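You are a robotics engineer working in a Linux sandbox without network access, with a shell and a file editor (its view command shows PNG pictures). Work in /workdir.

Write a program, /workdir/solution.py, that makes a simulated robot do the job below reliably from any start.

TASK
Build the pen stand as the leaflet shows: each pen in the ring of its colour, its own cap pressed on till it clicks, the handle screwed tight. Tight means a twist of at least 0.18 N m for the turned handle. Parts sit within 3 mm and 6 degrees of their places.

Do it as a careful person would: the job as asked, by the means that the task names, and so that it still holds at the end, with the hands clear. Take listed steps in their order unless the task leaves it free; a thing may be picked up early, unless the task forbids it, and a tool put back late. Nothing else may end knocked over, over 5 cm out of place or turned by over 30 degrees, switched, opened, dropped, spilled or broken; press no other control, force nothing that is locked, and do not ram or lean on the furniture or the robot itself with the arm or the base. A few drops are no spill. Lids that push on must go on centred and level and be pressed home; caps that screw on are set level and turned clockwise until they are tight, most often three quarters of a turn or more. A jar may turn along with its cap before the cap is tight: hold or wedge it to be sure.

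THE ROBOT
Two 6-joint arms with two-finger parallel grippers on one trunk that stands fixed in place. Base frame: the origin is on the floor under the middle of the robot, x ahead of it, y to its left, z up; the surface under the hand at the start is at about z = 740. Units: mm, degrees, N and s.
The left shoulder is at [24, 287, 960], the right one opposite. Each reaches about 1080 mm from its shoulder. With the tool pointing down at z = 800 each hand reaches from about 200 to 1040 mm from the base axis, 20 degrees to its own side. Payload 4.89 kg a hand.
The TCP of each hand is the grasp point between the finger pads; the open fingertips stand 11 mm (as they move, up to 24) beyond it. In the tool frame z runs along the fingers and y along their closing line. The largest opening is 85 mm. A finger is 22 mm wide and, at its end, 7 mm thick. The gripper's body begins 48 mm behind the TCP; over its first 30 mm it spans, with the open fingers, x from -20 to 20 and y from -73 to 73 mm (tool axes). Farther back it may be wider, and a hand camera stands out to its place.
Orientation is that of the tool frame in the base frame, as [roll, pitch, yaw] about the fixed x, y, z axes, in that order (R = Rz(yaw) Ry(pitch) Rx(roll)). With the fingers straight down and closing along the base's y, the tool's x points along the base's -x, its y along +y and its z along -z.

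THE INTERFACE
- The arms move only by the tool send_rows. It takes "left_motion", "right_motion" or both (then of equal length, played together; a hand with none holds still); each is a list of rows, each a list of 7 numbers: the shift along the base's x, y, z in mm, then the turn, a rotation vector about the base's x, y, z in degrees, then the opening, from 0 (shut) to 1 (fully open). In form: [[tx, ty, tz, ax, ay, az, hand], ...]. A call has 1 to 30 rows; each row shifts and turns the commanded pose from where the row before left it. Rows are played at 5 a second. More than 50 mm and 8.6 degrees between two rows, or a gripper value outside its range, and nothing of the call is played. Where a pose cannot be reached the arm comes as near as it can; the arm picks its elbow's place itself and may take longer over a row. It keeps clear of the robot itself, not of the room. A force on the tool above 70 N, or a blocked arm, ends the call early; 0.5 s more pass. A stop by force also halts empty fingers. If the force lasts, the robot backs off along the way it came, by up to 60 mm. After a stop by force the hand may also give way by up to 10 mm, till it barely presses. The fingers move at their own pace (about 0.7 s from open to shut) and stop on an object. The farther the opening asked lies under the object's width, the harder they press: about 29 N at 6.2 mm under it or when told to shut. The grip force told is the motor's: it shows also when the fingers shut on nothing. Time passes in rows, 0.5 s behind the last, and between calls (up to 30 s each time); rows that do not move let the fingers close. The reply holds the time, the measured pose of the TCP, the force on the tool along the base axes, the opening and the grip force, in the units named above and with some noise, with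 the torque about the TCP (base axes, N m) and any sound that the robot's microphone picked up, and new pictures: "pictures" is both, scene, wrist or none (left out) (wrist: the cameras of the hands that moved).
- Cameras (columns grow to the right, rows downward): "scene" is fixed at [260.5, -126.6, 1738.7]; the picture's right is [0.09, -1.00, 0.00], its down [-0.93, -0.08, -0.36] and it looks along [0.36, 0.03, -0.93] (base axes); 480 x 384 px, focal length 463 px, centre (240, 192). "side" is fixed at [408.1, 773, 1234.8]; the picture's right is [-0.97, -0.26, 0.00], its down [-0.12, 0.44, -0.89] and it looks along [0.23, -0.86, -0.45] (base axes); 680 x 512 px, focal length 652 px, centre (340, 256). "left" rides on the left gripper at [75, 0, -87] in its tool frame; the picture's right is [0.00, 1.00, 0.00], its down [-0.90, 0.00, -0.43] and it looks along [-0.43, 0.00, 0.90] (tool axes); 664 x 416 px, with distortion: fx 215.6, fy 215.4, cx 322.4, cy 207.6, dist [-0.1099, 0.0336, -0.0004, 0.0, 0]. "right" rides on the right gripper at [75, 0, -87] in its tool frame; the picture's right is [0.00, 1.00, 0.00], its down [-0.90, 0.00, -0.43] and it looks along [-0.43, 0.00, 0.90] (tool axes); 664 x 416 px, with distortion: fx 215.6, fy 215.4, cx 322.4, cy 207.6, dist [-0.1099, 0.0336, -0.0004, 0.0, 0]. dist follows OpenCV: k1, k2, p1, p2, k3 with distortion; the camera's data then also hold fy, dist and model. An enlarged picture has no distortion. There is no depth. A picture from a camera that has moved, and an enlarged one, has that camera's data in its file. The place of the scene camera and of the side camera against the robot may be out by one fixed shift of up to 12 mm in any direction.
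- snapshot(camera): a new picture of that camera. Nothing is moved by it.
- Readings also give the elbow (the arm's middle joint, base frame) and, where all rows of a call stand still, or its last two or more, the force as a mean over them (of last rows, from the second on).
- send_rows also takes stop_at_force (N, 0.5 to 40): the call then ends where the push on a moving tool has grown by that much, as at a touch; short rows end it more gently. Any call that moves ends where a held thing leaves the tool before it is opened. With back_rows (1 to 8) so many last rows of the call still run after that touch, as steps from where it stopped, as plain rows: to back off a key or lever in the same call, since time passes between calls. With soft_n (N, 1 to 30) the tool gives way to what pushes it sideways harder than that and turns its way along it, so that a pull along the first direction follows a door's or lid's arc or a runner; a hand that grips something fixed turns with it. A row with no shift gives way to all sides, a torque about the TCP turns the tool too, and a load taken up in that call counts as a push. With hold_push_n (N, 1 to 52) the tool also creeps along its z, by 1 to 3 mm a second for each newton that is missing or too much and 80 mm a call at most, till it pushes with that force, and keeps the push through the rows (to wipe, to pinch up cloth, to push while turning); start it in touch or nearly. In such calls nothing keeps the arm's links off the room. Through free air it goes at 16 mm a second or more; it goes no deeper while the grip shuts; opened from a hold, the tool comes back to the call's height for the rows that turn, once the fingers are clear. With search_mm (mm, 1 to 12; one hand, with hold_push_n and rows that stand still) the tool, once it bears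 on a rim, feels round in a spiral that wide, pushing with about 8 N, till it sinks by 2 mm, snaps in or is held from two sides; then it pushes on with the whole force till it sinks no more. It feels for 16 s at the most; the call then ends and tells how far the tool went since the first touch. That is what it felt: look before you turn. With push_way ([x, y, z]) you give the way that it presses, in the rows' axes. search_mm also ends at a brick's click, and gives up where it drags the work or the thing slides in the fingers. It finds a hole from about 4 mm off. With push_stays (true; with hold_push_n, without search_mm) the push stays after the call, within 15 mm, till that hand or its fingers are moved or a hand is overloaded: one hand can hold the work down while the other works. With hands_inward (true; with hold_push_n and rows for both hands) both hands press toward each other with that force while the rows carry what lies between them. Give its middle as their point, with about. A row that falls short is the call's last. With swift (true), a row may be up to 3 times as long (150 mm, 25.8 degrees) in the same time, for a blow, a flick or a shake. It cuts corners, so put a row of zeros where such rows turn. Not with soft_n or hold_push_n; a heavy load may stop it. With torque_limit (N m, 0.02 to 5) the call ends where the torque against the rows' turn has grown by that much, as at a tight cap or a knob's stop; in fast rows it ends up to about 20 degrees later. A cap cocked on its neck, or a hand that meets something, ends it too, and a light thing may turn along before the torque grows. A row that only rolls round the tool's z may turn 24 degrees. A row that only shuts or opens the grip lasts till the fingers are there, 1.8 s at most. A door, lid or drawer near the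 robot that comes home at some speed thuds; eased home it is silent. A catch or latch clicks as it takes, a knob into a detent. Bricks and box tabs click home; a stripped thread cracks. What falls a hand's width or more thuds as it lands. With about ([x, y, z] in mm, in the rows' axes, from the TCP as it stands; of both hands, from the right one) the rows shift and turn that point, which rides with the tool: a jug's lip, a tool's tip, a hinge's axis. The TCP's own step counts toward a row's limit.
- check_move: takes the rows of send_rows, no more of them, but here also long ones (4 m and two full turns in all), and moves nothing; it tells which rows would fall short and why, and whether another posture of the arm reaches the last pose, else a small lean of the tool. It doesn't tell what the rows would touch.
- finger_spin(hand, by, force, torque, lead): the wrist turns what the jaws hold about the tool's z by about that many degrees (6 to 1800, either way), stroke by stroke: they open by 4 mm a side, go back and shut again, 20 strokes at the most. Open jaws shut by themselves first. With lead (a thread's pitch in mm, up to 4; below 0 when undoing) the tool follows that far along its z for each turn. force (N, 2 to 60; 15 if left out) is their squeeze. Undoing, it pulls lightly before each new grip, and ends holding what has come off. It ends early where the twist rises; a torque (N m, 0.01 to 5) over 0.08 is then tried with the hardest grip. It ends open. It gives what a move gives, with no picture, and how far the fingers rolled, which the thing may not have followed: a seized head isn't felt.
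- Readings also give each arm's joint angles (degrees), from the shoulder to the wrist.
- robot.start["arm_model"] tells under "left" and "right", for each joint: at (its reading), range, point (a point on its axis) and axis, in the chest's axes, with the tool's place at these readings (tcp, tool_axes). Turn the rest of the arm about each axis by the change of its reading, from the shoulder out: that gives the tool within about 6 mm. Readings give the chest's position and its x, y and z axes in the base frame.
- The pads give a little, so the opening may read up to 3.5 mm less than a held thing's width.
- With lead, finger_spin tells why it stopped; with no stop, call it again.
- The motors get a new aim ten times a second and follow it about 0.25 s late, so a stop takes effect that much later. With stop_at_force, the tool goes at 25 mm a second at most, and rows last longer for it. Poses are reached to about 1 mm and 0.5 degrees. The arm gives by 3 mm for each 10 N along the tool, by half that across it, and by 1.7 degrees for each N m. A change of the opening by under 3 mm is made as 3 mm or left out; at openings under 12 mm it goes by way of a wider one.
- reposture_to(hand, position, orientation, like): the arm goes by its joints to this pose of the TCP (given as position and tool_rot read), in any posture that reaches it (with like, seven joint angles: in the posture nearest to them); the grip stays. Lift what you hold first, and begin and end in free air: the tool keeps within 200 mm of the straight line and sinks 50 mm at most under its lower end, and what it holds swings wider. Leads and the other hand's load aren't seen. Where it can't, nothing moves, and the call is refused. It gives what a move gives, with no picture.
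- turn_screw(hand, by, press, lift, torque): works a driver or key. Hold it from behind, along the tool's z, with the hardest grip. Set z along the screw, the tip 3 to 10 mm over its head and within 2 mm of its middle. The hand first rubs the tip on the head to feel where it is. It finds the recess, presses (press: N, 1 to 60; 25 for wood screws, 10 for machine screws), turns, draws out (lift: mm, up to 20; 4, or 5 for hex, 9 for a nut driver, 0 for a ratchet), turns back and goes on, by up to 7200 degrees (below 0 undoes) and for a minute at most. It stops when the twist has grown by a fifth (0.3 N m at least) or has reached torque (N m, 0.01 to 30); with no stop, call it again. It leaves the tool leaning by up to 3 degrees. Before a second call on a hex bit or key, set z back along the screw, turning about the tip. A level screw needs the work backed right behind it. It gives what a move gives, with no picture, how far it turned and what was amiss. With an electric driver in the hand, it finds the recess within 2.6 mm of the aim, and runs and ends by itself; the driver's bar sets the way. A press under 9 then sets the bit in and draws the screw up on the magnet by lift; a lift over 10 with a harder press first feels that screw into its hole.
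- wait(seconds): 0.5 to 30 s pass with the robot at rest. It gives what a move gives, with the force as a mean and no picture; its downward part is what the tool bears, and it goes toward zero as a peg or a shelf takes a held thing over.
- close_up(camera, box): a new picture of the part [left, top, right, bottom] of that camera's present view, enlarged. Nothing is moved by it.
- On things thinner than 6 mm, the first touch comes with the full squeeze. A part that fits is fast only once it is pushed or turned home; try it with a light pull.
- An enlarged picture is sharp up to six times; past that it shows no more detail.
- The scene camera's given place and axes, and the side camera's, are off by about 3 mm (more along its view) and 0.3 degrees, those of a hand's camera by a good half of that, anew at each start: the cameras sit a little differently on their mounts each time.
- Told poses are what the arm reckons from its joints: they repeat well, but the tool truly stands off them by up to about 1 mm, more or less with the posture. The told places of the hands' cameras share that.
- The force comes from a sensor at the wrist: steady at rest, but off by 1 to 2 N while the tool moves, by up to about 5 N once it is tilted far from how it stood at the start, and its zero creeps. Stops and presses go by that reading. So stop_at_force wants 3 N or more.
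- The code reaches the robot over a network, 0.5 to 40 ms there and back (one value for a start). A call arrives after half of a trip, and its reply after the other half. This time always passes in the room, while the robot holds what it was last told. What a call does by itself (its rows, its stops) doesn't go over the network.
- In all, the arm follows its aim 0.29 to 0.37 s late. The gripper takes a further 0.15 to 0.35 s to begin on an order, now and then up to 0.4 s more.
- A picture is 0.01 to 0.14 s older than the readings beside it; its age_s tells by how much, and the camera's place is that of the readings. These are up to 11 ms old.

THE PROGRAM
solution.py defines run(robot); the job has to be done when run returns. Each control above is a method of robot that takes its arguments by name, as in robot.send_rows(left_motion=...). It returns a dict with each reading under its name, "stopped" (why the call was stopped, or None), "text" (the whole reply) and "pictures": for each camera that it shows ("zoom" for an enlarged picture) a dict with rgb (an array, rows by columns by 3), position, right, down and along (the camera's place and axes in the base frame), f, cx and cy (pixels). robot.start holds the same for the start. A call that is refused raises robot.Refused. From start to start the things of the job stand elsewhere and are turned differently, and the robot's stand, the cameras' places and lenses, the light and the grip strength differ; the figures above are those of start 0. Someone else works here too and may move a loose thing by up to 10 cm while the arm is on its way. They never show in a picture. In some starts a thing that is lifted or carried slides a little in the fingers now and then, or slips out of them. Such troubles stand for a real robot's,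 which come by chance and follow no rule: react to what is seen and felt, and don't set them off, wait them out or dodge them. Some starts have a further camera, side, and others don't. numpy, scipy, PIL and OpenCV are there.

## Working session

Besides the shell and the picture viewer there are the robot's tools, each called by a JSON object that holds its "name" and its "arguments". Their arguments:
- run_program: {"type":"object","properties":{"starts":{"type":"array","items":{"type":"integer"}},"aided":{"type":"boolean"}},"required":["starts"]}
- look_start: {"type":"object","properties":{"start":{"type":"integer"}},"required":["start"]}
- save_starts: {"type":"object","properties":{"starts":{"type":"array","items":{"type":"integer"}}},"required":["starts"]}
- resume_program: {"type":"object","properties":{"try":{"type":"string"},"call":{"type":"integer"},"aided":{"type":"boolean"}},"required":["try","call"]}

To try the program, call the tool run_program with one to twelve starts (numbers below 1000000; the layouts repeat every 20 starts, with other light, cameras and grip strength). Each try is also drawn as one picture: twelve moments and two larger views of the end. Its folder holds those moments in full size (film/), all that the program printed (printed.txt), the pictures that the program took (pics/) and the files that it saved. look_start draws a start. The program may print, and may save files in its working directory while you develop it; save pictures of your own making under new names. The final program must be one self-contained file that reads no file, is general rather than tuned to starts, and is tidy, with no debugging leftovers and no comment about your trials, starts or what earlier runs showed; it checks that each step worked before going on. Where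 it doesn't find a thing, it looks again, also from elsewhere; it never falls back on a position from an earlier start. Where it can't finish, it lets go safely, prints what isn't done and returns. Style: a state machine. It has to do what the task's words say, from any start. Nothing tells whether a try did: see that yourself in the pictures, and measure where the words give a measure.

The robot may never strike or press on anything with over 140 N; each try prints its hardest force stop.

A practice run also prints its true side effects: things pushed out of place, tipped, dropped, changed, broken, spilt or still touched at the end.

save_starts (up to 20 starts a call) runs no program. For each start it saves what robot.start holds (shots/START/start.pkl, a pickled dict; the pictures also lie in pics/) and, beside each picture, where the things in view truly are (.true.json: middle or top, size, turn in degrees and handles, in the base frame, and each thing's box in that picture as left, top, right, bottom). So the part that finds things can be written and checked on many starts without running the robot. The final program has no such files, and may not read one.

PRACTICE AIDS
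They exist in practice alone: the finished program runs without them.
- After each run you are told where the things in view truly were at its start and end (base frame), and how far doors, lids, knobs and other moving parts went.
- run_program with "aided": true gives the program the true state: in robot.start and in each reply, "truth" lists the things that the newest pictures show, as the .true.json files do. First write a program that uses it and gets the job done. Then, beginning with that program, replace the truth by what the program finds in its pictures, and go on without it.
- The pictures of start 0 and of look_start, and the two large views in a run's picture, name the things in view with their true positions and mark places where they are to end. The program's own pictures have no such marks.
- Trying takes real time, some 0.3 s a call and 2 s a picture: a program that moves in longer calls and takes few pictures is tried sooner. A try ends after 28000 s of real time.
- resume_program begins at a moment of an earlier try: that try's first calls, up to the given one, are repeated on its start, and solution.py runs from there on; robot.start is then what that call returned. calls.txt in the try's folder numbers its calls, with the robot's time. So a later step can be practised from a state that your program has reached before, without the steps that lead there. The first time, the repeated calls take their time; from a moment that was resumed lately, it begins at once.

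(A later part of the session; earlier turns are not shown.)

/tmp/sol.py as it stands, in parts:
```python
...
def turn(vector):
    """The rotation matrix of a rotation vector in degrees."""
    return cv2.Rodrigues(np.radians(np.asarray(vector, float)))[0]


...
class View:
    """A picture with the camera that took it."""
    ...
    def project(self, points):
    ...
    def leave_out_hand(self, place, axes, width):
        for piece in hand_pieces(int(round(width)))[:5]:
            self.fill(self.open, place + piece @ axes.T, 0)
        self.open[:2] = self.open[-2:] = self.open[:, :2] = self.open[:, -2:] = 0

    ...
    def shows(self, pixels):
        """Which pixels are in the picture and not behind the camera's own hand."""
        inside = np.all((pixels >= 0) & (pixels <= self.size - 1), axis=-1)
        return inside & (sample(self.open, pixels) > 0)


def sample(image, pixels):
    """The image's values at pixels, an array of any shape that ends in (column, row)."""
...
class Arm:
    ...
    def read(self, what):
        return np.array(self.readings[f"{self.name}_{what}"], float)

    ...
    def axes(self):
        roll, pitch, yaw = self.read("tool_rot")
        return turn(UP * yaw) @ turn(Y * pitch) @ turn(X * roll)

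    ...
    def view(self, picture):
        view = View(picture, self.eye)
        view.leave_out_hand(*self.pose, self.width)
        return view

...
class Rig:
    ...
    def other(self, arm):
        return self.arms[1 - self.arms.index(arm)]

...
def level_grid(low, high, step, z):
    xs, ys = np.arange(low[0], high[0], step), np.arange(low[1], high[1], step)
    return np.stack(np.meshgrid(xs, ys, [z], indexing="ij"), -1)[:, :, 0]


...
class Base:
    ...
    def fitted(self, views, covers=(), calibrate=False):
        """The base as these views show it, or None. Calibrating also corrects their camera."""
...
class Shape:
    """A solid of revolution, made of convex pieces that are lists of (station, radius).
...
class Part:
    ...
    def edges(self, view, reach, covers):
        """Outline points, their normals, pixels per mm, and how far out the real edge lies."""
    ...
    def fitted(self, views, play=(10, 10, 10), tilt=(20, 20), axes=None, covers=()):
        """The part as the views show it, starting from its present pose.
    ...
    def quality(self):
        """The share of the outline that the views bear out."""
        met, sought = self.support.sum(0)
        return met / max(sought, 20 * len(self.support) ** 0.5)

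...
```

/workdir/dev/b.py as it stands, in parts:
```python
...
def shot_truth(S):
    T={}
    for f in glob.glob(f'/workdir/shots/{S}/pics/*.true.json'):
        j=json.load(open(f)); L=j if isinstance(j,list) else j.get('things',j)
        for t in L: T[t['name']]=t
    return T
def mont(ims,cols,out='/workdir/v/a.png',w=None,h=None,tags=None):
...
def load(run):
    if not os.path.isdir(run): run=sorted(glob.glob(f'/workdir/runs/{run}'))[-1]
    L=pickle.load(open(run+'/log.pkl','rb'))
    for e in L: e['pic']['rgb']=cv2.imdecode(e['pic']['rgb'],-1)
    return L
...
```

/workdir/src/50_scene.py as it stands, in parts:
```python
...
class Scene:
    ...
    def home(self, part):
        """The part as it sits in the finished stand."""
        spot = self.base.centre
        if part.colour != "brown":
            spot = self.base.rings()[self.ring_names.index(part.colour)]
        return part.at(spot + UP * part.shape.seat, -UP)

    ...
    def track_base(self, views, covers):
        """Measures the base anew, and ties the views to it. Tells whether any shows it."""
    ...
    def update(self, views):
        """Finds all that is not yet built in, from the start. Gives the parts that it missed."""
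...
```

View /workdir/runs/022_start11/film.png

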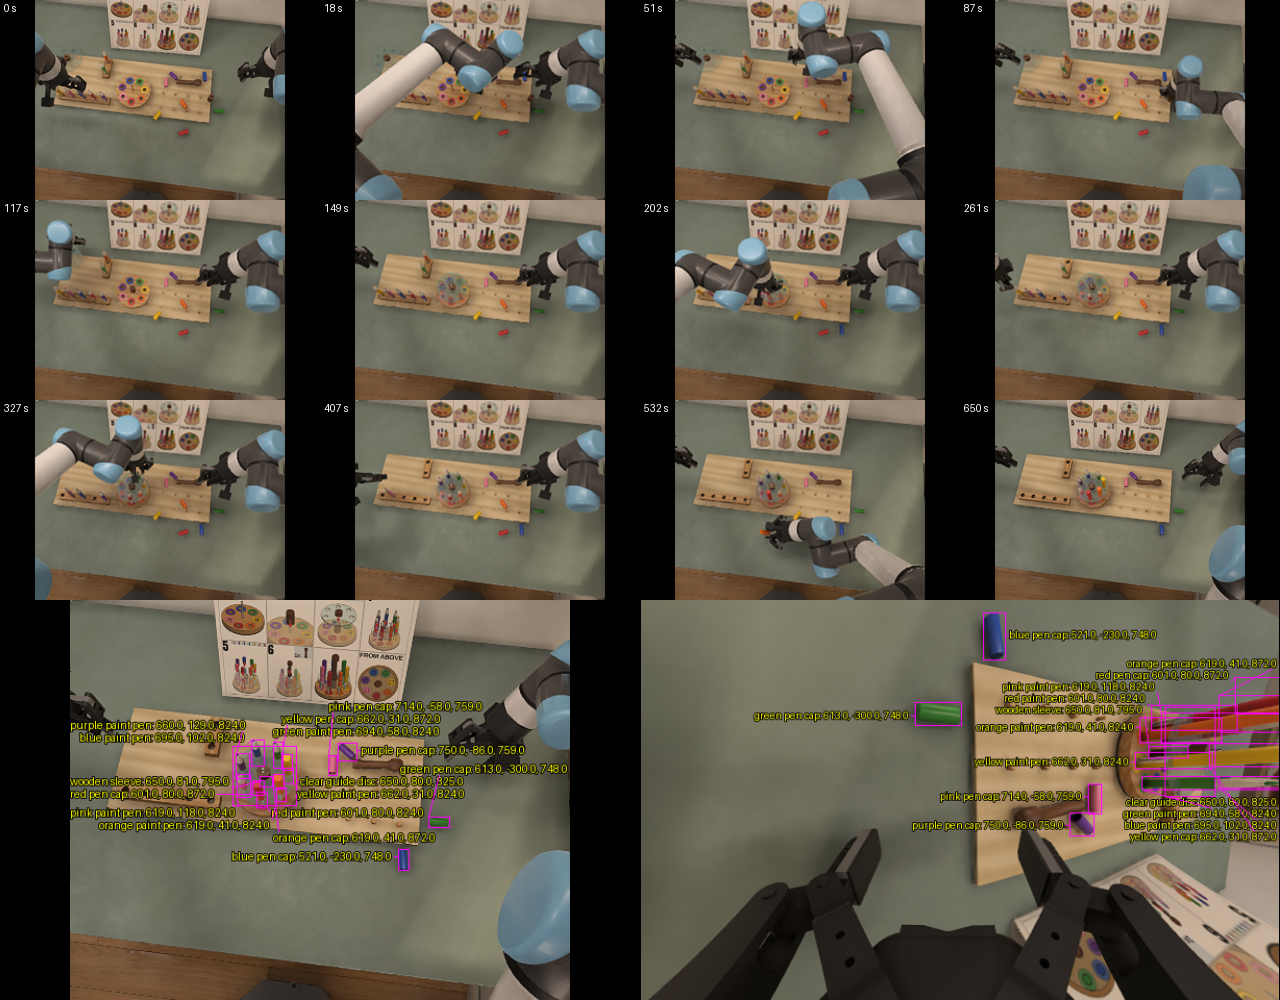

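```bash
cd /workdir; for s in 17 18 19; do echo "=== $s"; grep -n "fing" runs/022_start$s/trace.txt | head -1; n=$(grep -n "fing" runs/022_start$s/trace.txt | head -1 | cut -d: -f1); sed -n "$((n-3)),$((n+9))p" runs/022_start$s/trace.txt | cut -c1-220; done; for s in 10 12 14 16; do echo "== $s"; sed -n '/^insert handle/,$p' runs/022_start$s/dev.txt | cut -c1-120; done; grep -c "base not tracked" runs/022*/dev.txt; grep "base moved" runs/022*/dev.txt
```

```text
=== 17
408:598 t1047.0 fing l {'by': 1800, 'force': 20, 'torque': 0.24, 'lead': 1} -> [600.0,29.6,946.9] F [0.0,0.3,-0.4] w 41.2  
595 t980.1 send l 12 [1.0,-0.4,-28.9] o0.0 {'stop_at_force': 6} -> [599.0,30.4,949.0] F [-0.4,0.1,1.2] w 26.7 stopped in row 9 (left hand): the force on the tool changed by as much 
596 t981.5 send l 4 [0.0,0.0,0.0] o0.0 {'hold_push_n': 8} -> [599.2,30.4,949.0] F [-3.5,0.3,7.2] w 26.7  
597 t985.0 send l 14 [0.0,0.0,0.0] o0.0 {'hold_push_n': 8, 'torque_limit': 0.15} -> [600.3,30.3,948.6] F [-0.6,1.5,6.9] w 26.7  
598 t1047.0 fing l {'by': 1800, 'force': 20, 'torque': 0.24, 'lead': 1} -> [600.0,29.6,946.9] F [0.0,0.3,-0.4] w 41.2  
599 t1092.8 fing l {'by': 1800, 'force': 20, 'torque': 0.24, 'lead': 1} -> [599.6,29.8,946.2] F [0.1,0.2,-0.3] w 41.2 the twist at the wrist rose to the torque asked for 
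600 t1094.2 send l 2 [0.0,0.0,0.0] o51.2  -> [599.7,29.8,946.2] F [-0.1,0.2,-0.1] w 51.3  
601 t1095.6 send l 4 [0.3,-0.4,38.0] o51.2  -> [599.8,30.2,983.9] F [0.3,0.2,-0.2] w 51.3  
602 t1096.8 send l 3 [0.0,0.0,50.0] o51.2  -> [599.6,30.0,1034.2] F [0.0,0.2,-0.1] w 51.3  
605 t1100.0 send l 8 [41.5,26.2,-52.2] o85.0  -> [640.9,55.9,982.4] F [0.5,0.8,0.8] w 85.3  
607 t1102.0 send l 6 [0.3,-52.4,-0.6] o85.0  -> [641.6,3.4,980.9] F [-0.3,0.2,0.9] w 85.3  
609 t1104.7 send l 9 [53.8,42.4,-59.5] o85.0  -> [695.5,46.0,922.3] F [0.7,0.2,0.2] w 85.3  
611 t1106.8 send l 6 [-0.1,-32.2,-1.2] o85.0  -> [695.3,13.4,921.1] F [-0.7,-0.3,0.3] w 85.3  
613 t1108.2 send l 2 [0.0,0.0,0.0] o85.0  -> [695.4,13.4,920.8] F [-0.6,-0.6,0.1] w 85.3  
=== 18
419:614 t1142.7 fing l {'by': 1800, 'force': 20, 'torque': 0.24, 'lead': 1} -> [599.2,-20.4,944.5] F [-0.6,-0.8,0.3] w 40.9  
611 t1074.2 send l 12 [1.3,-0.5,-29.7] o0.0 {'stop_at_force': 6} -> [600.3,-20.0,947.4] F [-1.7,-0.3,0.8] w 26.9 stopped in row 8 (left hand): the force on the tool changed by as much 
612 t1075.6 send l 4 [0.0,0.0,0.0] o0.0 {'hold_push_n': 8} -> [600.3,-20.0,947.4] F [-2.1,0.2,6.9] w 26.9  
613 t1078.8 send l 13 [0.0,0.0,0.0] o0.0 {'hold_push_n': 8, 'torque_limit': 0.15} -> [600.0,-20.5,947.0] F [-5.1,0.2,8.0] w 26.9  
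614 t1142.7 fing l {'by': 1800, 'force': 20, 'torque': 0.24, 'lead': 1} -> [599.2,-20.4,944.5] F [-0.6,-0.8,0.3] w 40.9  
615 t1188.7 fing l {'by': 1800, 'force': 20, 'torque': 0.24, 'lead': 1} -> [599.8,-20.1,942.6] F [-0.4,-0.2,-0.7] w 40.9 the twist at the wrist rose to the torque asked for 
616 t1190.2 send l 2 [0.0,0.0,0.0] o50.9  -> [599.8,-20.1,942.6] F [-0.5,-0.4,-0.8] w 50.7  
617 t1191.6 send l 4 [0.5,-0.3,38.0] o50.9  -> [600.2,-20.0,981.3] F [-0.7,-0.4,-0.6] w 50.7  
618 t1192.8 send l 3 [0.0,0.0,50.0] o50.9  -> [600.0,-19.9,1031.0] F [-0.9,-0.6,-0.5] w 50.7  
621 t1196.5 send l 8 [41.3,25.4,-48.8] o85.0  -> [641.2,4.7,982.3] F [-1.0,0.2,0.8] w 84.8  
623 t1198.5 send l 6 [0.2,-51.9,-0.4] o85.0  -> [641.5,-47.6,981.2] F [-1.4,-0.2,0.3] w 84.8  
625 t1201.4 send l 9 [54.0,42.7,-59.9] o85.0  -> [696.6,-4.3,921.4] F [-0.3,-0.2,-1.3] w 84.8  
627 t1203.7 send l 6 [-31.1,19.3,40.5] o85.0  -> [665.3,15.2,962.0] F [0.0,-0.3,-0.7] w 84.8  
629 t1205.2 send l 2 [0.0,0.0,0.0] o85.0  -> [665.3,15.0,961.9] F [0.0,0.1,-0.7] w 84.8  
=== 19
515:780 t1371.8 fing l {'by': 1800, 'force': 20, 'torque': 0.24, 'lead': 1} -> [550.5,31.0,946.5] F [-0.2,0.8,-0.3] w 41.0  
777 t1303.3 send l 12 [0.1,-0.6,-28.7] o0.0 {'stop_at_force': 6} -> [549.0,31.2,948.8] F [-1.4,-1.7,1.1] w 27.4 stopped in row 9 (left hand): the force on the tool changed by as much 
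778 t1304.8 send l 4 [0.0,0.0,0.0] o0.0 {'hold_push_n': 8} -> [549.0,31.2,948.8] F [-2.1,-1.3,7.4] w 27.4  
779 t1308.0 send l 13 [0.0,0.0,0.0] o0.0 {'hold_push_n': 8, 'torque_limit': 0.15} -> [550.5,31.8,948.3] F [1.3,-0.2,6.9] w 27.4  
780 t1371.8 fing l {'by': 1800, 'force': 20, 'torque': 0.24, 'lead': 1} -> [550.5,31.0,946.5] F [-0.2,0.8,-0.3] w 41.0  
781 t1417.5 fing l {'by': 1800, 'force': 20, 'torque': 0.24, 'lead': 1} -> [550.6,30.7,945.6] F [0.1,0.4,-0.4] w 41.0 the twist at the wrist rose to the torque asked for 
782 t1419.0 send l 2 [0.0,0.0,0.0] o51.0  -> [550.6,30.7,945.6] F [-0.4,0.2,-0.7] w 51.1  
783 t1420.4 send l 4 [0.5,-0.2,38.0] o51.0  -> [551.0,30.6,983.6] F [-0.3,1.1,-1.2] w 51.1  
784 t1421.7 send l 3 [0.0,0.0,50.0] o51.0  -> [551.1,30.4,1033.6] F [-0.1,0.7,-0.7] w 51.1  
787 t1425.2 send l 8 [40.5,27.6,-51.6] o85.0  -> [591.0,58.3,982.4] F [-1.3,1.2,-1.3] w 85.3  
789 t1427.3 send l 6 [0.6,-53.4,-0.3] o85.0  -> [592.0,4.8,981.3] F [-0.5,0.5,0.1] w 85.3  
791 t1430.1 send l 9 [54.2,42.7,-60.5] o85.0  -> [646.6,46.8,920.6] F [-1.4,1.6,-0.8] w 85.3  
793 t1432.5 send l 6 [-0.4,-31.5,0.3] o85.0  -> [645.7,14.8,921.0] F [-0.5,0.8,0.5] w 85.3  
795 t1434.0 send l 2 [0.0,0.0,0.0] o85.0  -> [645.5,15.2,921.0] F [-0.2,1.1,0.6] w 85.3  
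== 10
insert handle #586 t1035 r918
  base not tracked
  load True q0.86 d [-0.3,0.8,0.9] 0deg before  after  
  feel True [-0.3,-0.6,15.1] F [0.5,0.8,0.1]
screw handle #595 t1046 r929
  spin 930.0 6 [0.4,-1.4,172.8]
  STOP finger_spin the twist at the wrist rose to the torque asked for
  spin 384.0 5 [1.0,-1.6,171.2]
verify handle #601 t1163 r1023
  in_place True handle 
final_check handle #604 t1164 r1026
  in_place True handle 
== 12
insert handle #594 t994 r821
  base not tracked
  load True q0.87 d [-0.6,-0.2,-0.9] 1deg before  after  
  feel True [-0.9,-0.7,13.5] F [-1.5,-1.6,0.6]
screw handle #603 t1004 r831
  spin 930.0 6 [-0.6,-0.2,170.0]
  STOP finger_spin the twist at the wrist rose to the torque asked for
  spin 380.0 5 [-1.5,-0.4,168.7]
verify handle #609 t1123 r926
  in_place True handle 
final_check handle #612 t1124 r929
  in_place True handle 
== 14
insert handle #579 t1023 r866
  base not tracked
  load True q0.79 d [0.4,-0.2,-1.6] 1deg before  after  
  feel True [-0.2,-0.6,13.1] F [-1.1,-1.4,1.1]
screw handle #588 t1034 r878
  spin 930.0 6 [1.6,0.4,168.1]
  STOP finger_spin the twist at the wrist rose to the torque asked for
  spin 381.0 5 [0.7,0.4,166.6]
verify handle #594 t1152 r985
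  in_place True handle 
final_check handle #597 t1153 r988
  in_place True handle 
== 16
insert handle #558 t905 r771
  base not tracked
  load True q0.89 d [-0.4,0.1,-2.2] 1deg before  after  
  feel True [-0.6,0.4,14.2] F [0.3,0.8,0.1]
screw handle #567 t916 r782
  spin 940.0 6 [-1.2,1.3,170.4]
  STOP finger_spin the twist at the wrist rose to the torque asked for
  spin 362.0 5 [-0.8,1.5,170.5]
verify handle #573 t1033 r890
  in_place True handle 
final_check handle #576 t1034 r892
  in_place True handle 
runs/022_start10/dev.txt:6
runs/022_start11/dev.txt:6
runs/022_start12/dev.txt:12
runs/022_start13/dev.txt:4
runs/022_start14/dev.txt:5
runs/022_start15/dev.txt:4
runs/022_start16/dev.txt:5
runs/022_start17/dev.txt:8
runs/022_start18/dev.txt:14
runs/022_start19/dev.txt:17
```

```bash
cd /workdir/dev; cat > t11.py <<'E'
from b import *
for s,n in((11,396),(13,329),(15,394)):
    d=f'/workdir/runs/022_start{s}'
    f=sorted(glob.glob(d+'/states/*_recover.pkl'),key=lambda p:int(os.path.basename(p).split('_')[0]))[0]
    j,_=pickle.load(open(f,'rb')); a=j.rig.arms[1]; q=a.read('joint angles')
    print(s,f[-18:],'joints',q,'elbow',a.read('elbow'),'tcp',a.place,'z',a.axes[:,2],'x',a.axes[:,0],'leaflet',j.scene.leaflet,'base',j.scene.base.centre)
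    model=a.model; axes=np.eye(3); shift=np.zeros(3)
    for k in a.JOINTS:
        axis,point=axes@model['axis'][k],axes@model['point'][k]+shift
        step=turn(axis*(q[k]-model['at'][k])); axes,shift=step@axes,step@(shift-point)+point
        print('   ',k,point+j.rig.readings['chest position'],axis)
print(model['range'],model['point'],model['axis'],model['at'],model['tcp'])
E
python t11.py; cd ..; ls runs/022_start11/film runs/022_start11/pics | head -30; awk '$1>=627 && $1<=675' runs/022_start18/trace.txt | cut -c1-130
```

```text
11 es/397_recover.pkl joints [-11.1  43.1   0.   81.1 101.6  70.5 -15.4] elbow [ 346.9 -468.8 1270.1] tcp [ 708.38 -328.51  800.75] z [-0.29  0.4  -0.87] x [-0.95 -0.07  0.29] leaflet [860.7   10.2  739.69   1.25] base [650.69  79.99 775.69]
    0 [  59.8 -419.6  959.9] [0. 0. 1.]
    1 [  86.4  -284.16  959.9 ] [0.19 0.98 0.  ]
    3 [ 346.12 -468.67 1270.26] [ 0.19  0.98 -0.  ]
    4 [ 664.26 -531.07 1049.92] [-0.19 -0.98  0.  ]
    5 [ 688.68 -406.4  1049.94] [-0.91  0.18  0.38]
    6 [ 750.21 -384.51  924.42] [-0.29  0.4  -0.87]
13 es/330_recover.pkl joints [-13.4  34.8   0.  102.2 126.7  54.2 -16.7] elbow [ 297.  -469.9 1309. ] tcp [ 681.   -285.08  811.57] z [-0.01  0.6  -0.8 ] x [-1.   -0.    0.01] leaflet [747.98  14.79 739.87   0.  ] base [549.53  80.5  775.88]
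    0 [  59.8 -419.8  960.2] [0. 0. 1.]
    1 [  91.78 -285.55  960.2 ] [0.23 0.97 0.  ]
    3 [ 297.38 -469.26 1309.17] [ 0.23  0.97 -0.  ]
    4 [ 557.44 -531.22 1022.48] [-0.23 -0.97 -0.  ]
    5 [ 586.82 -407.67 1022.49] [-0.96  0.23  0.18]
    6 [ 682.06 -370.23  924.86] [-0.01  0.6  -0.8 ]
15 es/395_recover.pkl joints [-12.2  37.3   0.   91.6 104.2  67.6 -17. ] elbow [ 313.  -467.1 1298. ] tcp [ 655.19 -317.27  807.34] z [-0.3   0.45 -0.84] x [-0.95 -0.07  0.3 ] leaflet [853.91  59.91 740.63  -0.25] base [650.41  78.42 776.62]
    0 [  60. -420.  960.] [0. 0. 1.]
    1 [  89.16 -285.14  960.  ] [0.21 0.98 0.  ]
    3 [ 313.21 -467.61 1298.09] [ 0.21  0.98 -0.  ]
    4 [ 611.36 -532.03 1051.91] [-0.21 -0.98  0.  ]
    5 [ 638.23 -407.94 1051.9 ] [-0.89  0.19  0.42]
    6 [ 697.3  -381.71  926.09] [-0.3   0.45 -0.84]
[[-170.  170.]
 [ -95.  112.]
 [   0.    0.]
 [   2.  164.]
 [ -66.  273.]
 [-170.  170.]
 [-175.  175.]] [[  60.  -420.     0. ]
 [  15.2 -289.5    0. ]
 [  15.2 -289.5    0. ]
 [ 175.4 -373.   406.4]
 [ 544.  -246.4  364.5]
 [ 502.8 -126.3  364.5]
 [ 597.4  -93.8  264.5]] [[ 0.    0.    1.  ]
 [-0.32  0.95  0.  ]
 [ 0.    0.    0.  ]
 [-0.32  0.95  0.  ]
 [ 0.32 -0.95  0.  ]
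 [-0.95 -0.32 -0.  ]
 [ 0.    0.   -1.  ]] [18.95 17.02  0.   79.11 96.15 89.99 18.95] [597.4 -93.8 122.5]
runs/022_start11/film:
00_0s.png
01_18s.png
02_51s.png
03_87s.png
04_117s.png
05_149s.png
06_202s.png
07_261s.png
08_327s.png
09_407s.png
10_532s.png
11_650s.png

runs/022_start11/pics:
000_left.json
000_left.png
000_right.json
000_right.png
000_scene.json
000_scene.png
000_side.json
000_side.png
001_scene.json
001_scene.png
002_left.json
002_left.png
003_right.json
003_right.png
007_zoom.json
627 t1203.7 send l 6 [-31.1,19.3,40.5] o85.0  -> [665.3,15.2,962.0] F [0.0,-0.3,-0.7] w 84.8  
629 t1205.2 send l 2 [0.0,0.0,0.0] o85.0  -> [665.3,15.0,961.9] F [0.0,0.1,-0.7] w 84.8  
630 t1206.7 send l 4 [-5.8,22.2,38.7] o85.0  -> [658.9,36.6,1000.5] F [-1.4,0.4,-0.1] w 84.8  
631 t1208.8 send l 7 [-69.0,223.1,-9.1] o85.0  -> [590.6,260.0,991.5] F [-1.3,-0.8,-0.6] w 84.8  
634 t1213.5 send l 16 [-141.4,-90.1,-45.1] o85.0  -> [449.8,170.5,947.0] F [-0.4,0.0,-0.2] w 84.8  
636 t1215.7 send l 7 [239.4,-0.6,-0.6] o85.0  -> [689.3,169.0,946.1] F [-0.8,-0.3,0.1] w 84.8  
638 t1219.1 send l 13 [-30.1,-49.1,0.3] o85.0  -> [658.7,120.3,946.4] F [0.0,-0.2,-0.4] w 84.8  
640 t1220.8 send l 5 [0.5,179.6,-0.0] o85.0  -> [659.3,300.0,945.7] F [-0.7,-0.9,-0.6] w 84.8  
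642 t1222.6 send l 5 [-70.1,-40.1,45.7] o85.0  -> [589.1,259.4,991.8] F [-1.0,0.6,-1.1] w 84.8  
644 t1226.7 send r 16 [-140.9,89.9,-45.1] o85.0  -> [449.2,-209.9,946.5] F [0.8,0.6,-0.6] w 85.1  
646 t1228.9 send r 7 [239.8,-0.5,-0.6] o85.0  -> [689.2,-210.8,945.2] F [0.7,1.3,-0.9] w 85.1  
648 t1232.3 send r 13 [-30.2,50.4,0.7] o85.0  -> [659.2,-159.8,946.6] F [1.1,0.8,-1.6] w 85.1  
650 t1234.3 send r 6 [-0.2,-180.6,-0.7] o85.0  -> [659.1,-340.3,946.3] F [0.8,1.8,-0.9] w 85.1  
652 t1236.0 send r 5 [-70.1,39.9,44.6] o85.0  -> [588.8,-300.9,990.7] F [0.5,0.6,-0.9] w 85.1  
654 t1241.8 send r 5 [-99.8,-119.5,-44.8] o85.0  -> [489.8,-420.5,946.5] F [1.0,1.5,-0.8] w 85.1  
656 t1244.4 send r 9 [-10.8,340.1,-0.6] o85.0  -> [478.4,-80.1,945.2] F [1.2,1.0,-0.6] w 85.1  
658 t1246.4 send r 6 [210.6,19.7,0.7] o85.0  -> [689.8,-60.9,945.6] F [0.2,0.7,-1.2] w 85.1  
660 t1249.8 send r 13 [-0.8,-359.5,0.3] o85.0  -> [687.7,-420.7,945.7] F [1.0,1.5,-0.7] w 85.1  
662 t1253.8 send r 16 [-98.7,120.3,45.2] o85.0  -> [589.5,-300.7,990.6] F [0.1,0.9,-1.3] w 85.1  
664 t1255.6 send l 5 [-99.9,120.3,-45.2] o85.0  -> [489.5,380.5,946.5] F [-0.5,-0.3,-0.6] w 84.8  
666 t1258.2 send l 9 [-10.3,-340.6,-0.1] o85.0  -> [478.8,39.0,946.2] F [-0.9,-0.2,0.2] w 84.8  
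668 t1260.2 send l 6 [210.4,-19.1,0.2] o85.0  -> [689.3,20.4,945.8] F [-1.0,-0.7,-0.2] w 84.8  
670 t1263.6 send l 13 [-0.1,359.5,0.6] o85.0  -> [689.0,380.5,946.6] F [-1.1,-1.2,0.5] w 84.8  
672 t1267.6 send l 16 [-99.8,-120.6,44.8] o85.0  -> [589.0,260.7,991.2] F [-0.3,0.8,-0.5] w 84.8  
```

```bash
cd /workdir/dev; python - <<'E'
from b import *
from PIL import Image
R='/workdir/runs/022_start'
ims=[np.array(Image.open(R+p).convert('RGB')) for p in('11/pics/000_side.png','11/pics/000_right.png','11/pics/000_left.png','11/pics/000_scene.png') ]
mont(ims,2,w=680,h=470)
E
ls /workdir/shots | head -30; ls /workdir/runs/022_start*/pics/000_side.png
```

```text
0
1
10
11
12
13
14
15
16
17
18
19
2
3
4
5
6
7
8
9
/workdir/runs/022_start10/pics/000_side.png
/workdir/runs/022_start11/pics/000_side.png
/workdir/runs/022_start12/pics/000_side.png
/workdir/runs/022_start13/pics/000_side.png
/workdir/runs/022_start14/pics/000_side.png
/workdir/runs/022_start15/pics/000_side.png
/workdir/runs/022_start16/pics/000_side.png
/workdir/runs/022_start17/pics/000_side.png
/workdir/runs/022_start18/pics/000_side.png
/workdir/runs/022_start19/pics/000_side.png
```

View /workdir/v/a.png

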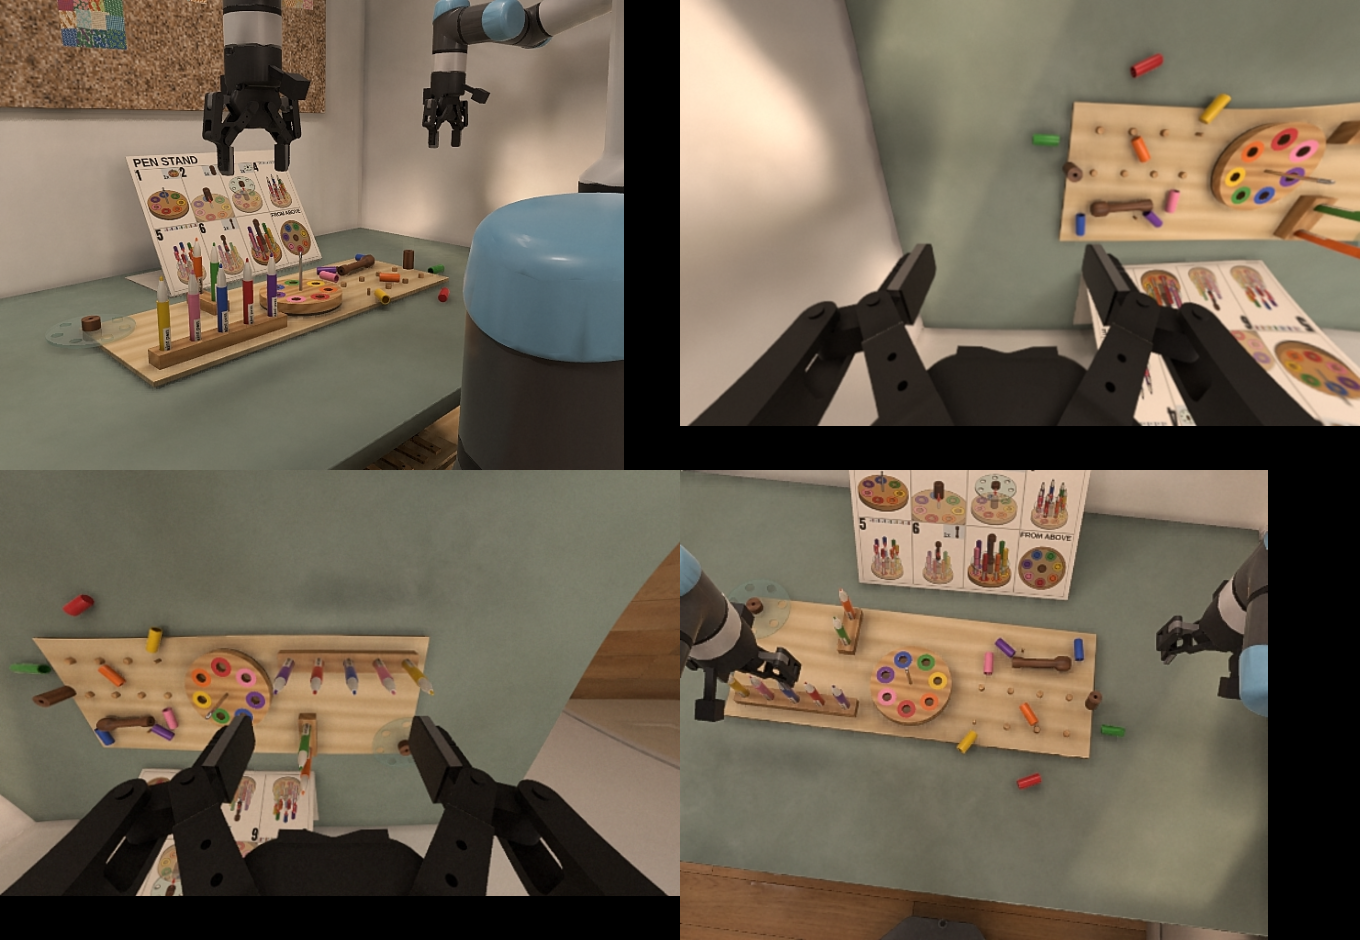

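```bash
cd /workdir/dev; cat > t12.py <<'E'
from b import *
ims=[]
for S in range(20):
    st=pickle.load(open(f'/workdir/shots/{S}/start.pkl','rb'))
    T=shot_truth(S); bx=np.array(T['red paint pen']['centre'])+[55,-159,0]; bx[2]=740
    class R: start=st
    rig=Rig(R); a=rig.arms[1]; q=a.read('joint angles')
    model=a.model; axes=np.eye(3); shift=np.zeros(3)
    for k in a.JOINTS:
        axis,point=axes@model['axis'][k],axes@model['point'][k]+shift
        step=turn(axis*(q[k]-model['at'][k])); axes,shift=step@axes,step@(shift-point)+point
        if k==4: j4=point+st['chest position']
    print(S,bx[:2],'j4-base',(j4-bx)[:2],'tcp',(a.place-bx)[:2], list(st['pictures']))
    if S%2: continue
    g=level_grid(bx[:2]-[600,900],bx[:2]+[600,900],4,740)
    v=[x.view(st['pictures'][x.name]) for x in rig.arms]
    im=np.where((g[...,1:2]>bx[1]),sample(v[0].rgb,v[0].project(g))*v[0].shows(v[0].project(g))[...,None],sample(v[1].rgb,v[1].project(g))*v[1].shows(v[1].project(g))[...,None])
    sv=View(st['pictures']['scene'],Eye()); m=(im.sum(-1)==0)&sv.shows(sv.project(g)); im[m]=sample(sv.rgb,sv.project(g))[m]
    im=np.ascontiguousarray(im[::-1,::-1]); 
    for y in range(-800,900,100): im[::6,int((900-y)/4)]=255
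    for x in range(-500,600,100): im[int((600-x)/4),::6]=255
    ims.append(im)
mont(ims[:9],3)
E
python t12.py
```

```text
0 [650. -20.] j4-base [ -82.79 -488.05] tcp [  38.8 -380.8] ['scene', 'right', 'left', 'side']
1 [650.  30.] j4-base [ -91.08 -531.77] tcp [  29.3 -423.5] ['scene', 'right', 'left', 'side']
2 [600.  30.] j4-base [ -94.62 -412.06] tcp [  -4.  -278.6] ['scene', 'right', 'left', 'side']
3 [550.  80.] j4-base [ -18.22 -531.1 ] tcp [  91.4 -412.9] ['scene', 'right', 'left', 'side']
4 [550.  80.] j4-base [  -8.16 -523.31] tcp [ 100.  -402.6] ['scene', 'right', 'left', 'side']
5 [650.  80.] j4-base [-159.47 -353.74] tcp [-103.1 -201.9] ['scene', 'right', 'left', 'side']
6 [550. -70.] j4-base [-131.01 -395.87] tcp [ -13.  -284.6] ['scene', 'right', 'left', 'side']
7 [600.  80.] j4-base [-109.55 -423.25] tcp [ -30.8 -281.7] ['scene', 'right', 'left', 'side']
8 [600. -20.] j4-base [ -98.37 -440.89] tcp [  15.1 -325.5] ['scene', 'right', 'left', 'side']
9 [600.  30.] j4-base [-177.57 -463.38] tcp [ -70.8 -342.6] ['scene', 'right', 'left', 'side']
10 [650.  80.] j4-base [ -86.24 -448.86] tcp [   2.4 -314.3] ['scene', 'right', 'left', 'side']
11 [650.  80.] j4-base [-121.5  -550.39] tcp [  -6.7 -437.1] ['scene', 'right', 'left', 'side']
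12 [550.  80.] j4-base [  44.81 -494.92] tcp [ 145.4 -368.1] ['scene', 'right', 'left', 'side']
13 [550.  80.] j4-base [ -92.96 -410.06] tcp [ -21.1 -265.2] ['scene', 'right', 'left', 'side']
14 [700.  80.] j4-base [-221.55 -376.53] tcp [-159.3 -228. ] ['scene', 'right', 'left', 'side']
15 [650.  80.] j4-base [-105.96 -326.96] tcp [ -52.8 -173.8] ['scene', 'right', 'left', 'side']
16 [600.  30.] j4-base [-175.18 -400.5 ] tcp [ -90.2 -263.5] ['scene', 'right', 'left', 'side']
17 [600.  30.] j4-base [ -77.72 -470.3 ] tcp [  29.6 -349.5] ['scene', 'right', 'left', 'side']
18 [600. -20.] j4-base [-143.62 -310.52] tcp [ -71.3 -166. ] ['scene', 'right', 'left', 'side']
19 [550.  30.] j4-base [ -17.05 -492.7 ] tcp [  95.6 -376.5] ['scene', 'right', 'left', 'side']
```

View /workdir/v/a.png

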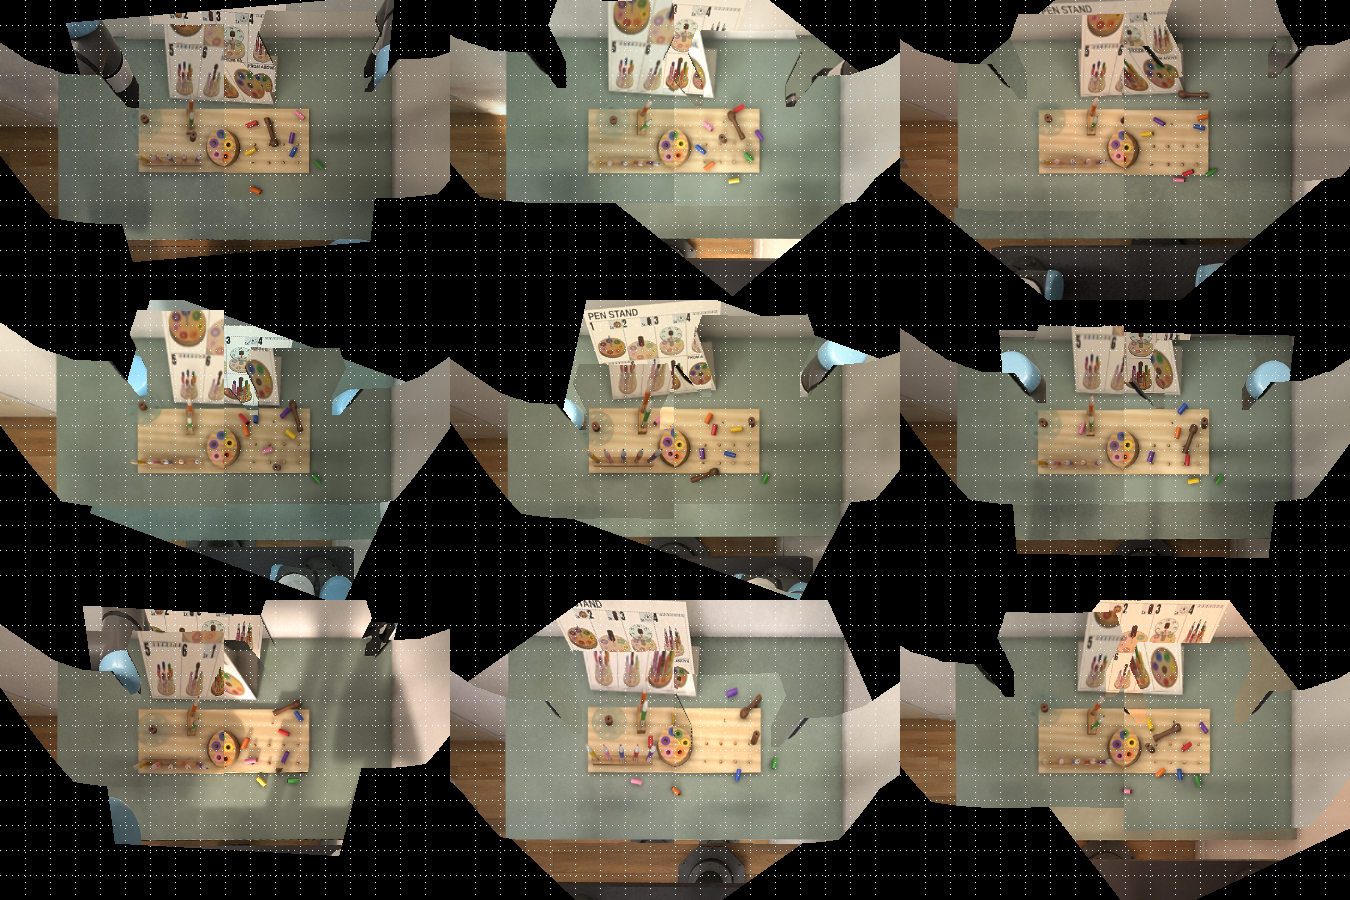

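```bash
cd /workdir/dev; sed -n 30,90p b.py; cat >> b.py <<'E'
Shape.__reduce__=lambda s:s.name.upper()
def job_at(run,pat,k=-1):
    d=sorted(glob.glob(f'/workdir/runs/{run}'))[-1]
    f=sorted(glob.glob(f'{d}/states/{pat}.pkl'),key=lambda p:int(os.path.basename(p).split('_')[0]))[k]
    return pickle.load(open(f,'rb'))[0],int(os.path.basename(f).split('_')[0])
def view_of(j,e):
    j.rig.readings.update(e['state']); a=[a for a in j.rig.arms if a.name==e['cam']][0]
    v=a.view(e['pic']); o=j.rig.other(a); v.leave_out_hand(*o.pose,o.width); v.n=e['n']; return v
E
cat > t13.py <<'E'
from b import *
ims=[]
for run in sys.argv[1:]:
    j,n=job_at(run,'*_verify'); L=[e for e in load(run) if e['n']>n and e['tag']=='verify handle' and 'dist' not in e['pic'] or e['n']>n and e['n']<=n+3 and e['cam']!='scene']
    V=[view_of(j,e) for e in L]; sc=j.scene; p=j.part; home=sc.home(p)
    covers=[q for q in sc.done if q is not p and q.shape is not SLEEVE]
    tr=sc.track_base(V[:2],[])
    for vs in (V[:2],V[2:4],V[2:6]):
        if not vs: continue
        f=sc.home(p).fitted(vs,(6,6,6),(1,1),covers=covers)
        print(run,tr,[v.n for v in vs],'q%.2f'%f.quality(),f.centre-sc.home(p).centre,f.support.tolist())
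    f=sc.home(p).fitted(V[:2],(6,6,6),(1,1),covers=covers)
    for v in V[:3]:
        im=v.rgb.copy(); pts,nr,scl,out=f.edges(v,2,covers)
        for q,o in zip(v.project(pts),out): cv2.circle(im,tuple(np.int32(q)),1,(0,255,0) if abs(o)<1 else (255,0,0),-1)
        ims.append(im)
mont(ims[:9],3,w=560)
E
python t13.py 022_start17 022_start18 022_start19 022_start10 022_start12 022_start14 022_start16
```

```text
    """loads a survey run with calibrated cameras"""
    L=load(run); eyes={n:Eye() for n in ('left','right','scene')}
    for e in L: e['v']=View(e['pic'],eyes[e['cam']])
    _,B,ph=spot_base(L[0]['v'],775); out={}
    for n in ('left','right'):
        vs=[e['v'] for e in L if e['tag']=='cal' and e['cam']==n]
        out[n]=Base(B,ph).fitted(vs,calibrate=True); names,eyes[n].gains=name_rings(np.median([out[n].ring_colours(v) for v in vs],0))
    mid=(out['left'].centre+out['right'].centre)/2
    for n in out: eyes[n].offset=mid-out[n].centre
    for e in L:
        e['v'].correct(); c=e['cam']; st=e['state']
        if c!='scene':
            r,p,y=st[c+'_tool_rot']; e['v'].leave_out_hand(np.array(st[c+'_position'])+eyes[c].offset,turn(UP*y)@turn(Y*p)@turn(X*r),st[c+'_grip_width'])
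    return L,eyes,Base(mid,(out['left'].phase+out['right'].phase)/2),out

def paint(v,extra=('brown',)):
    im=np.zeros(v.rgb.shape,np.float32)+v.rgb.mean(-1,keepdims=True)*.25
    pal=dict(RING_RGB,brown=(200,200,200),wood=(90,80,40),white=(0,200,200))
    for c in (*COLOURS,*extra):
        m=v.mask(c)[...,None]; im=im*(1-m)+m*np.minimum(np.array(pal[c])*1.27,255)
    return im.astype(np.uint8)
def rect(v,o,ex,ey,xr,yr,s=4,grid=10,lab=20):
    xs=np.arange(xr[0]*s,xr[1]*s)/s; ys=np.arange(yr[1]*s,yr[0]*s,-1)/s
    P=np.array(o,float)+xs[None,:,None]*np.array(ex,float)+ys[:,None,None]*np.array(ey,float)
    im=sample(v.rgb,v.project(P)).copy()
    if grid:
        o2=im.copy()
        for x in range(int(np.ceil(xr[0]/grid))*grid,xr[1],grid): cv2.line(o2,(int((x-xr[0])*s),0),(int((x-xr[0])*s),len(ys)),(255,255,255),1)
        for y in range(int(np.ceil(yr[0]/grid))*grid,yr[1],grid): cv2.line(o2,(0,int((yr[1]-y)*s)),(len(xs),int((yr[1]-y)*s)),(255,255,255),1)
        im=cv2.addWeighted(im,.8,o2,.2,0)
        for x in range(int(np.ceil(xr[0]/lab))*lab,xr[1],lab): cv2.putText(im,str(x),(int((x-xr[0])*s)+1,10),0,.35,(0,0,255),1)
        for y in range(int(np.ceil(yr[0]/lab))*lab,yr[1],lab): cv2.putText(im,str(y),(0,int((yr[1]-y)*s)-1),0,.35,(0,0,255),1)
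    return im
def stack(ims,out='/workdir/v/a.png'):
    w=max(i.shape[1] for i in ims); cv2.imwrite(out,np.vstack([np.pad(i,((0,3),(0,w-i.shape[1]),(0,0))) for i in ims])[:,:,::-1])

def true_part(t):
    n=t['name']; sh=CAP if 'cap' in n else PEN if 'pen' in n else DISC if 'disc' in n else SLEEVE
    p=Part(sh,n.split()[0] if sh in(CAP,PEN) else 'brown'); k=np.radians(t.get('tilt',0))
    a=heading(t['yaw']+90.)*np.sin(k)-UP*np.cos(k)
    return p.at(np.array(t['centre'])-(a*2.5 if sh is DISC else 0),a)
def draw(v,parts,im=None,col=(0,255,255)):
    im=v.rgb.copy() if im is None else im
    for p in parts:
        P,_=p.outline(v)
        for u in v.project(P): cv2.circle(im,(int(round(u[0]*8)),int(round(u[1]*8))),6,col,-1,cv2.LINE_AA,3)
    return im

def surveyed(run):
    """loads a run with its calibration"""
    if not os.path.isdir(run): run=sorted(glob.glob(f'/workdir/runs/{run}'))[-1]
    L=load(run); st=pickle.load(open(run+'/state.pkl','rb')); eyes={n:Eye() for n in ('left','right','scene')}
    for n,d in st['eyes'].items(): vars(eyes[n]).update(d)
    for e in L:
        c=e['cam']; s=e['state']; e['v']=View(e['pic'],eyes[c]); e['pose']={}
        for h in('left','right'):
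            r,p,y=s[h+'_tool_rot']; e['pose'][h]=np.array(s[h+'_position'])+eyes[h].offset,turn(UP*y)@turn(Y*p)@turn(X*r)
        if c!='scene': e['v'].leave_out_hand(*e['pose'][c],s[c+'_grip_width'])
    sc=Scene(Base(**st['base'])); sc.ring_names=st['names']
    return L,sc,int(run.split('start')[-1]),st
SURVEYS=sorted(glob.glob('/workdir/runs/01[67]_start*'))
022_start17 True [603, 604] q0.80 [ 0.21  0.79 -4.01] [[45, 45], [70, 98]]
022_start17 True [606, 608] q0.92 [-0.07  0.5  -4.31] [[67, 71], [57, 64]]
022_start17 True [606, 608, 612] q0.88 [-0.36  0.39 -3.99] [[67, 71], [57, 64], [48, 60]]
022_start18 True [619, 620] q0.80 [ 0.26  1.01 -3.95] [[43, 45], [72, 98]]
022_start18 True [622, 624] q0.90 [-0.4   0.95 -3.54] [[62, 70], [56, 61]]
022_start18 True [622, 624, 628] q0.91 [ 0.01  0.82 -4.07] [[60, 70], [56, 61], [66, 69]]
022_start19 True [785, 786] q0.83 [ 0.23  0.4  -3.67] [[44, 45], [75, 98]]
022_start19 True [788, 790] q0.93 [-0.53 -0.22 -3.62] [[65, 70], [57, 61]]
022_start19 True [788, 790] q0.93 [-0.53 -0.22 -3.62] [[65, 70], [57, 61]]
022_start10 True [603, 604] q0.94 [ 0.25  0.13 -1.72] [[45, 45], [91, 99]]
022_start12 True [611, 612] q0.76 [-0.02  0.28 -2.62] [[38, 45], [70, 98]]
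022_start14 True [596, 597] q0.92 [ 0.63  0.9  -2.36] [[41, 45], [91, 99]]
022_start16 True [575, 576] q0.94 [ 0.05  0.86 -2.34] [[43, 44], [89, 97]]
```

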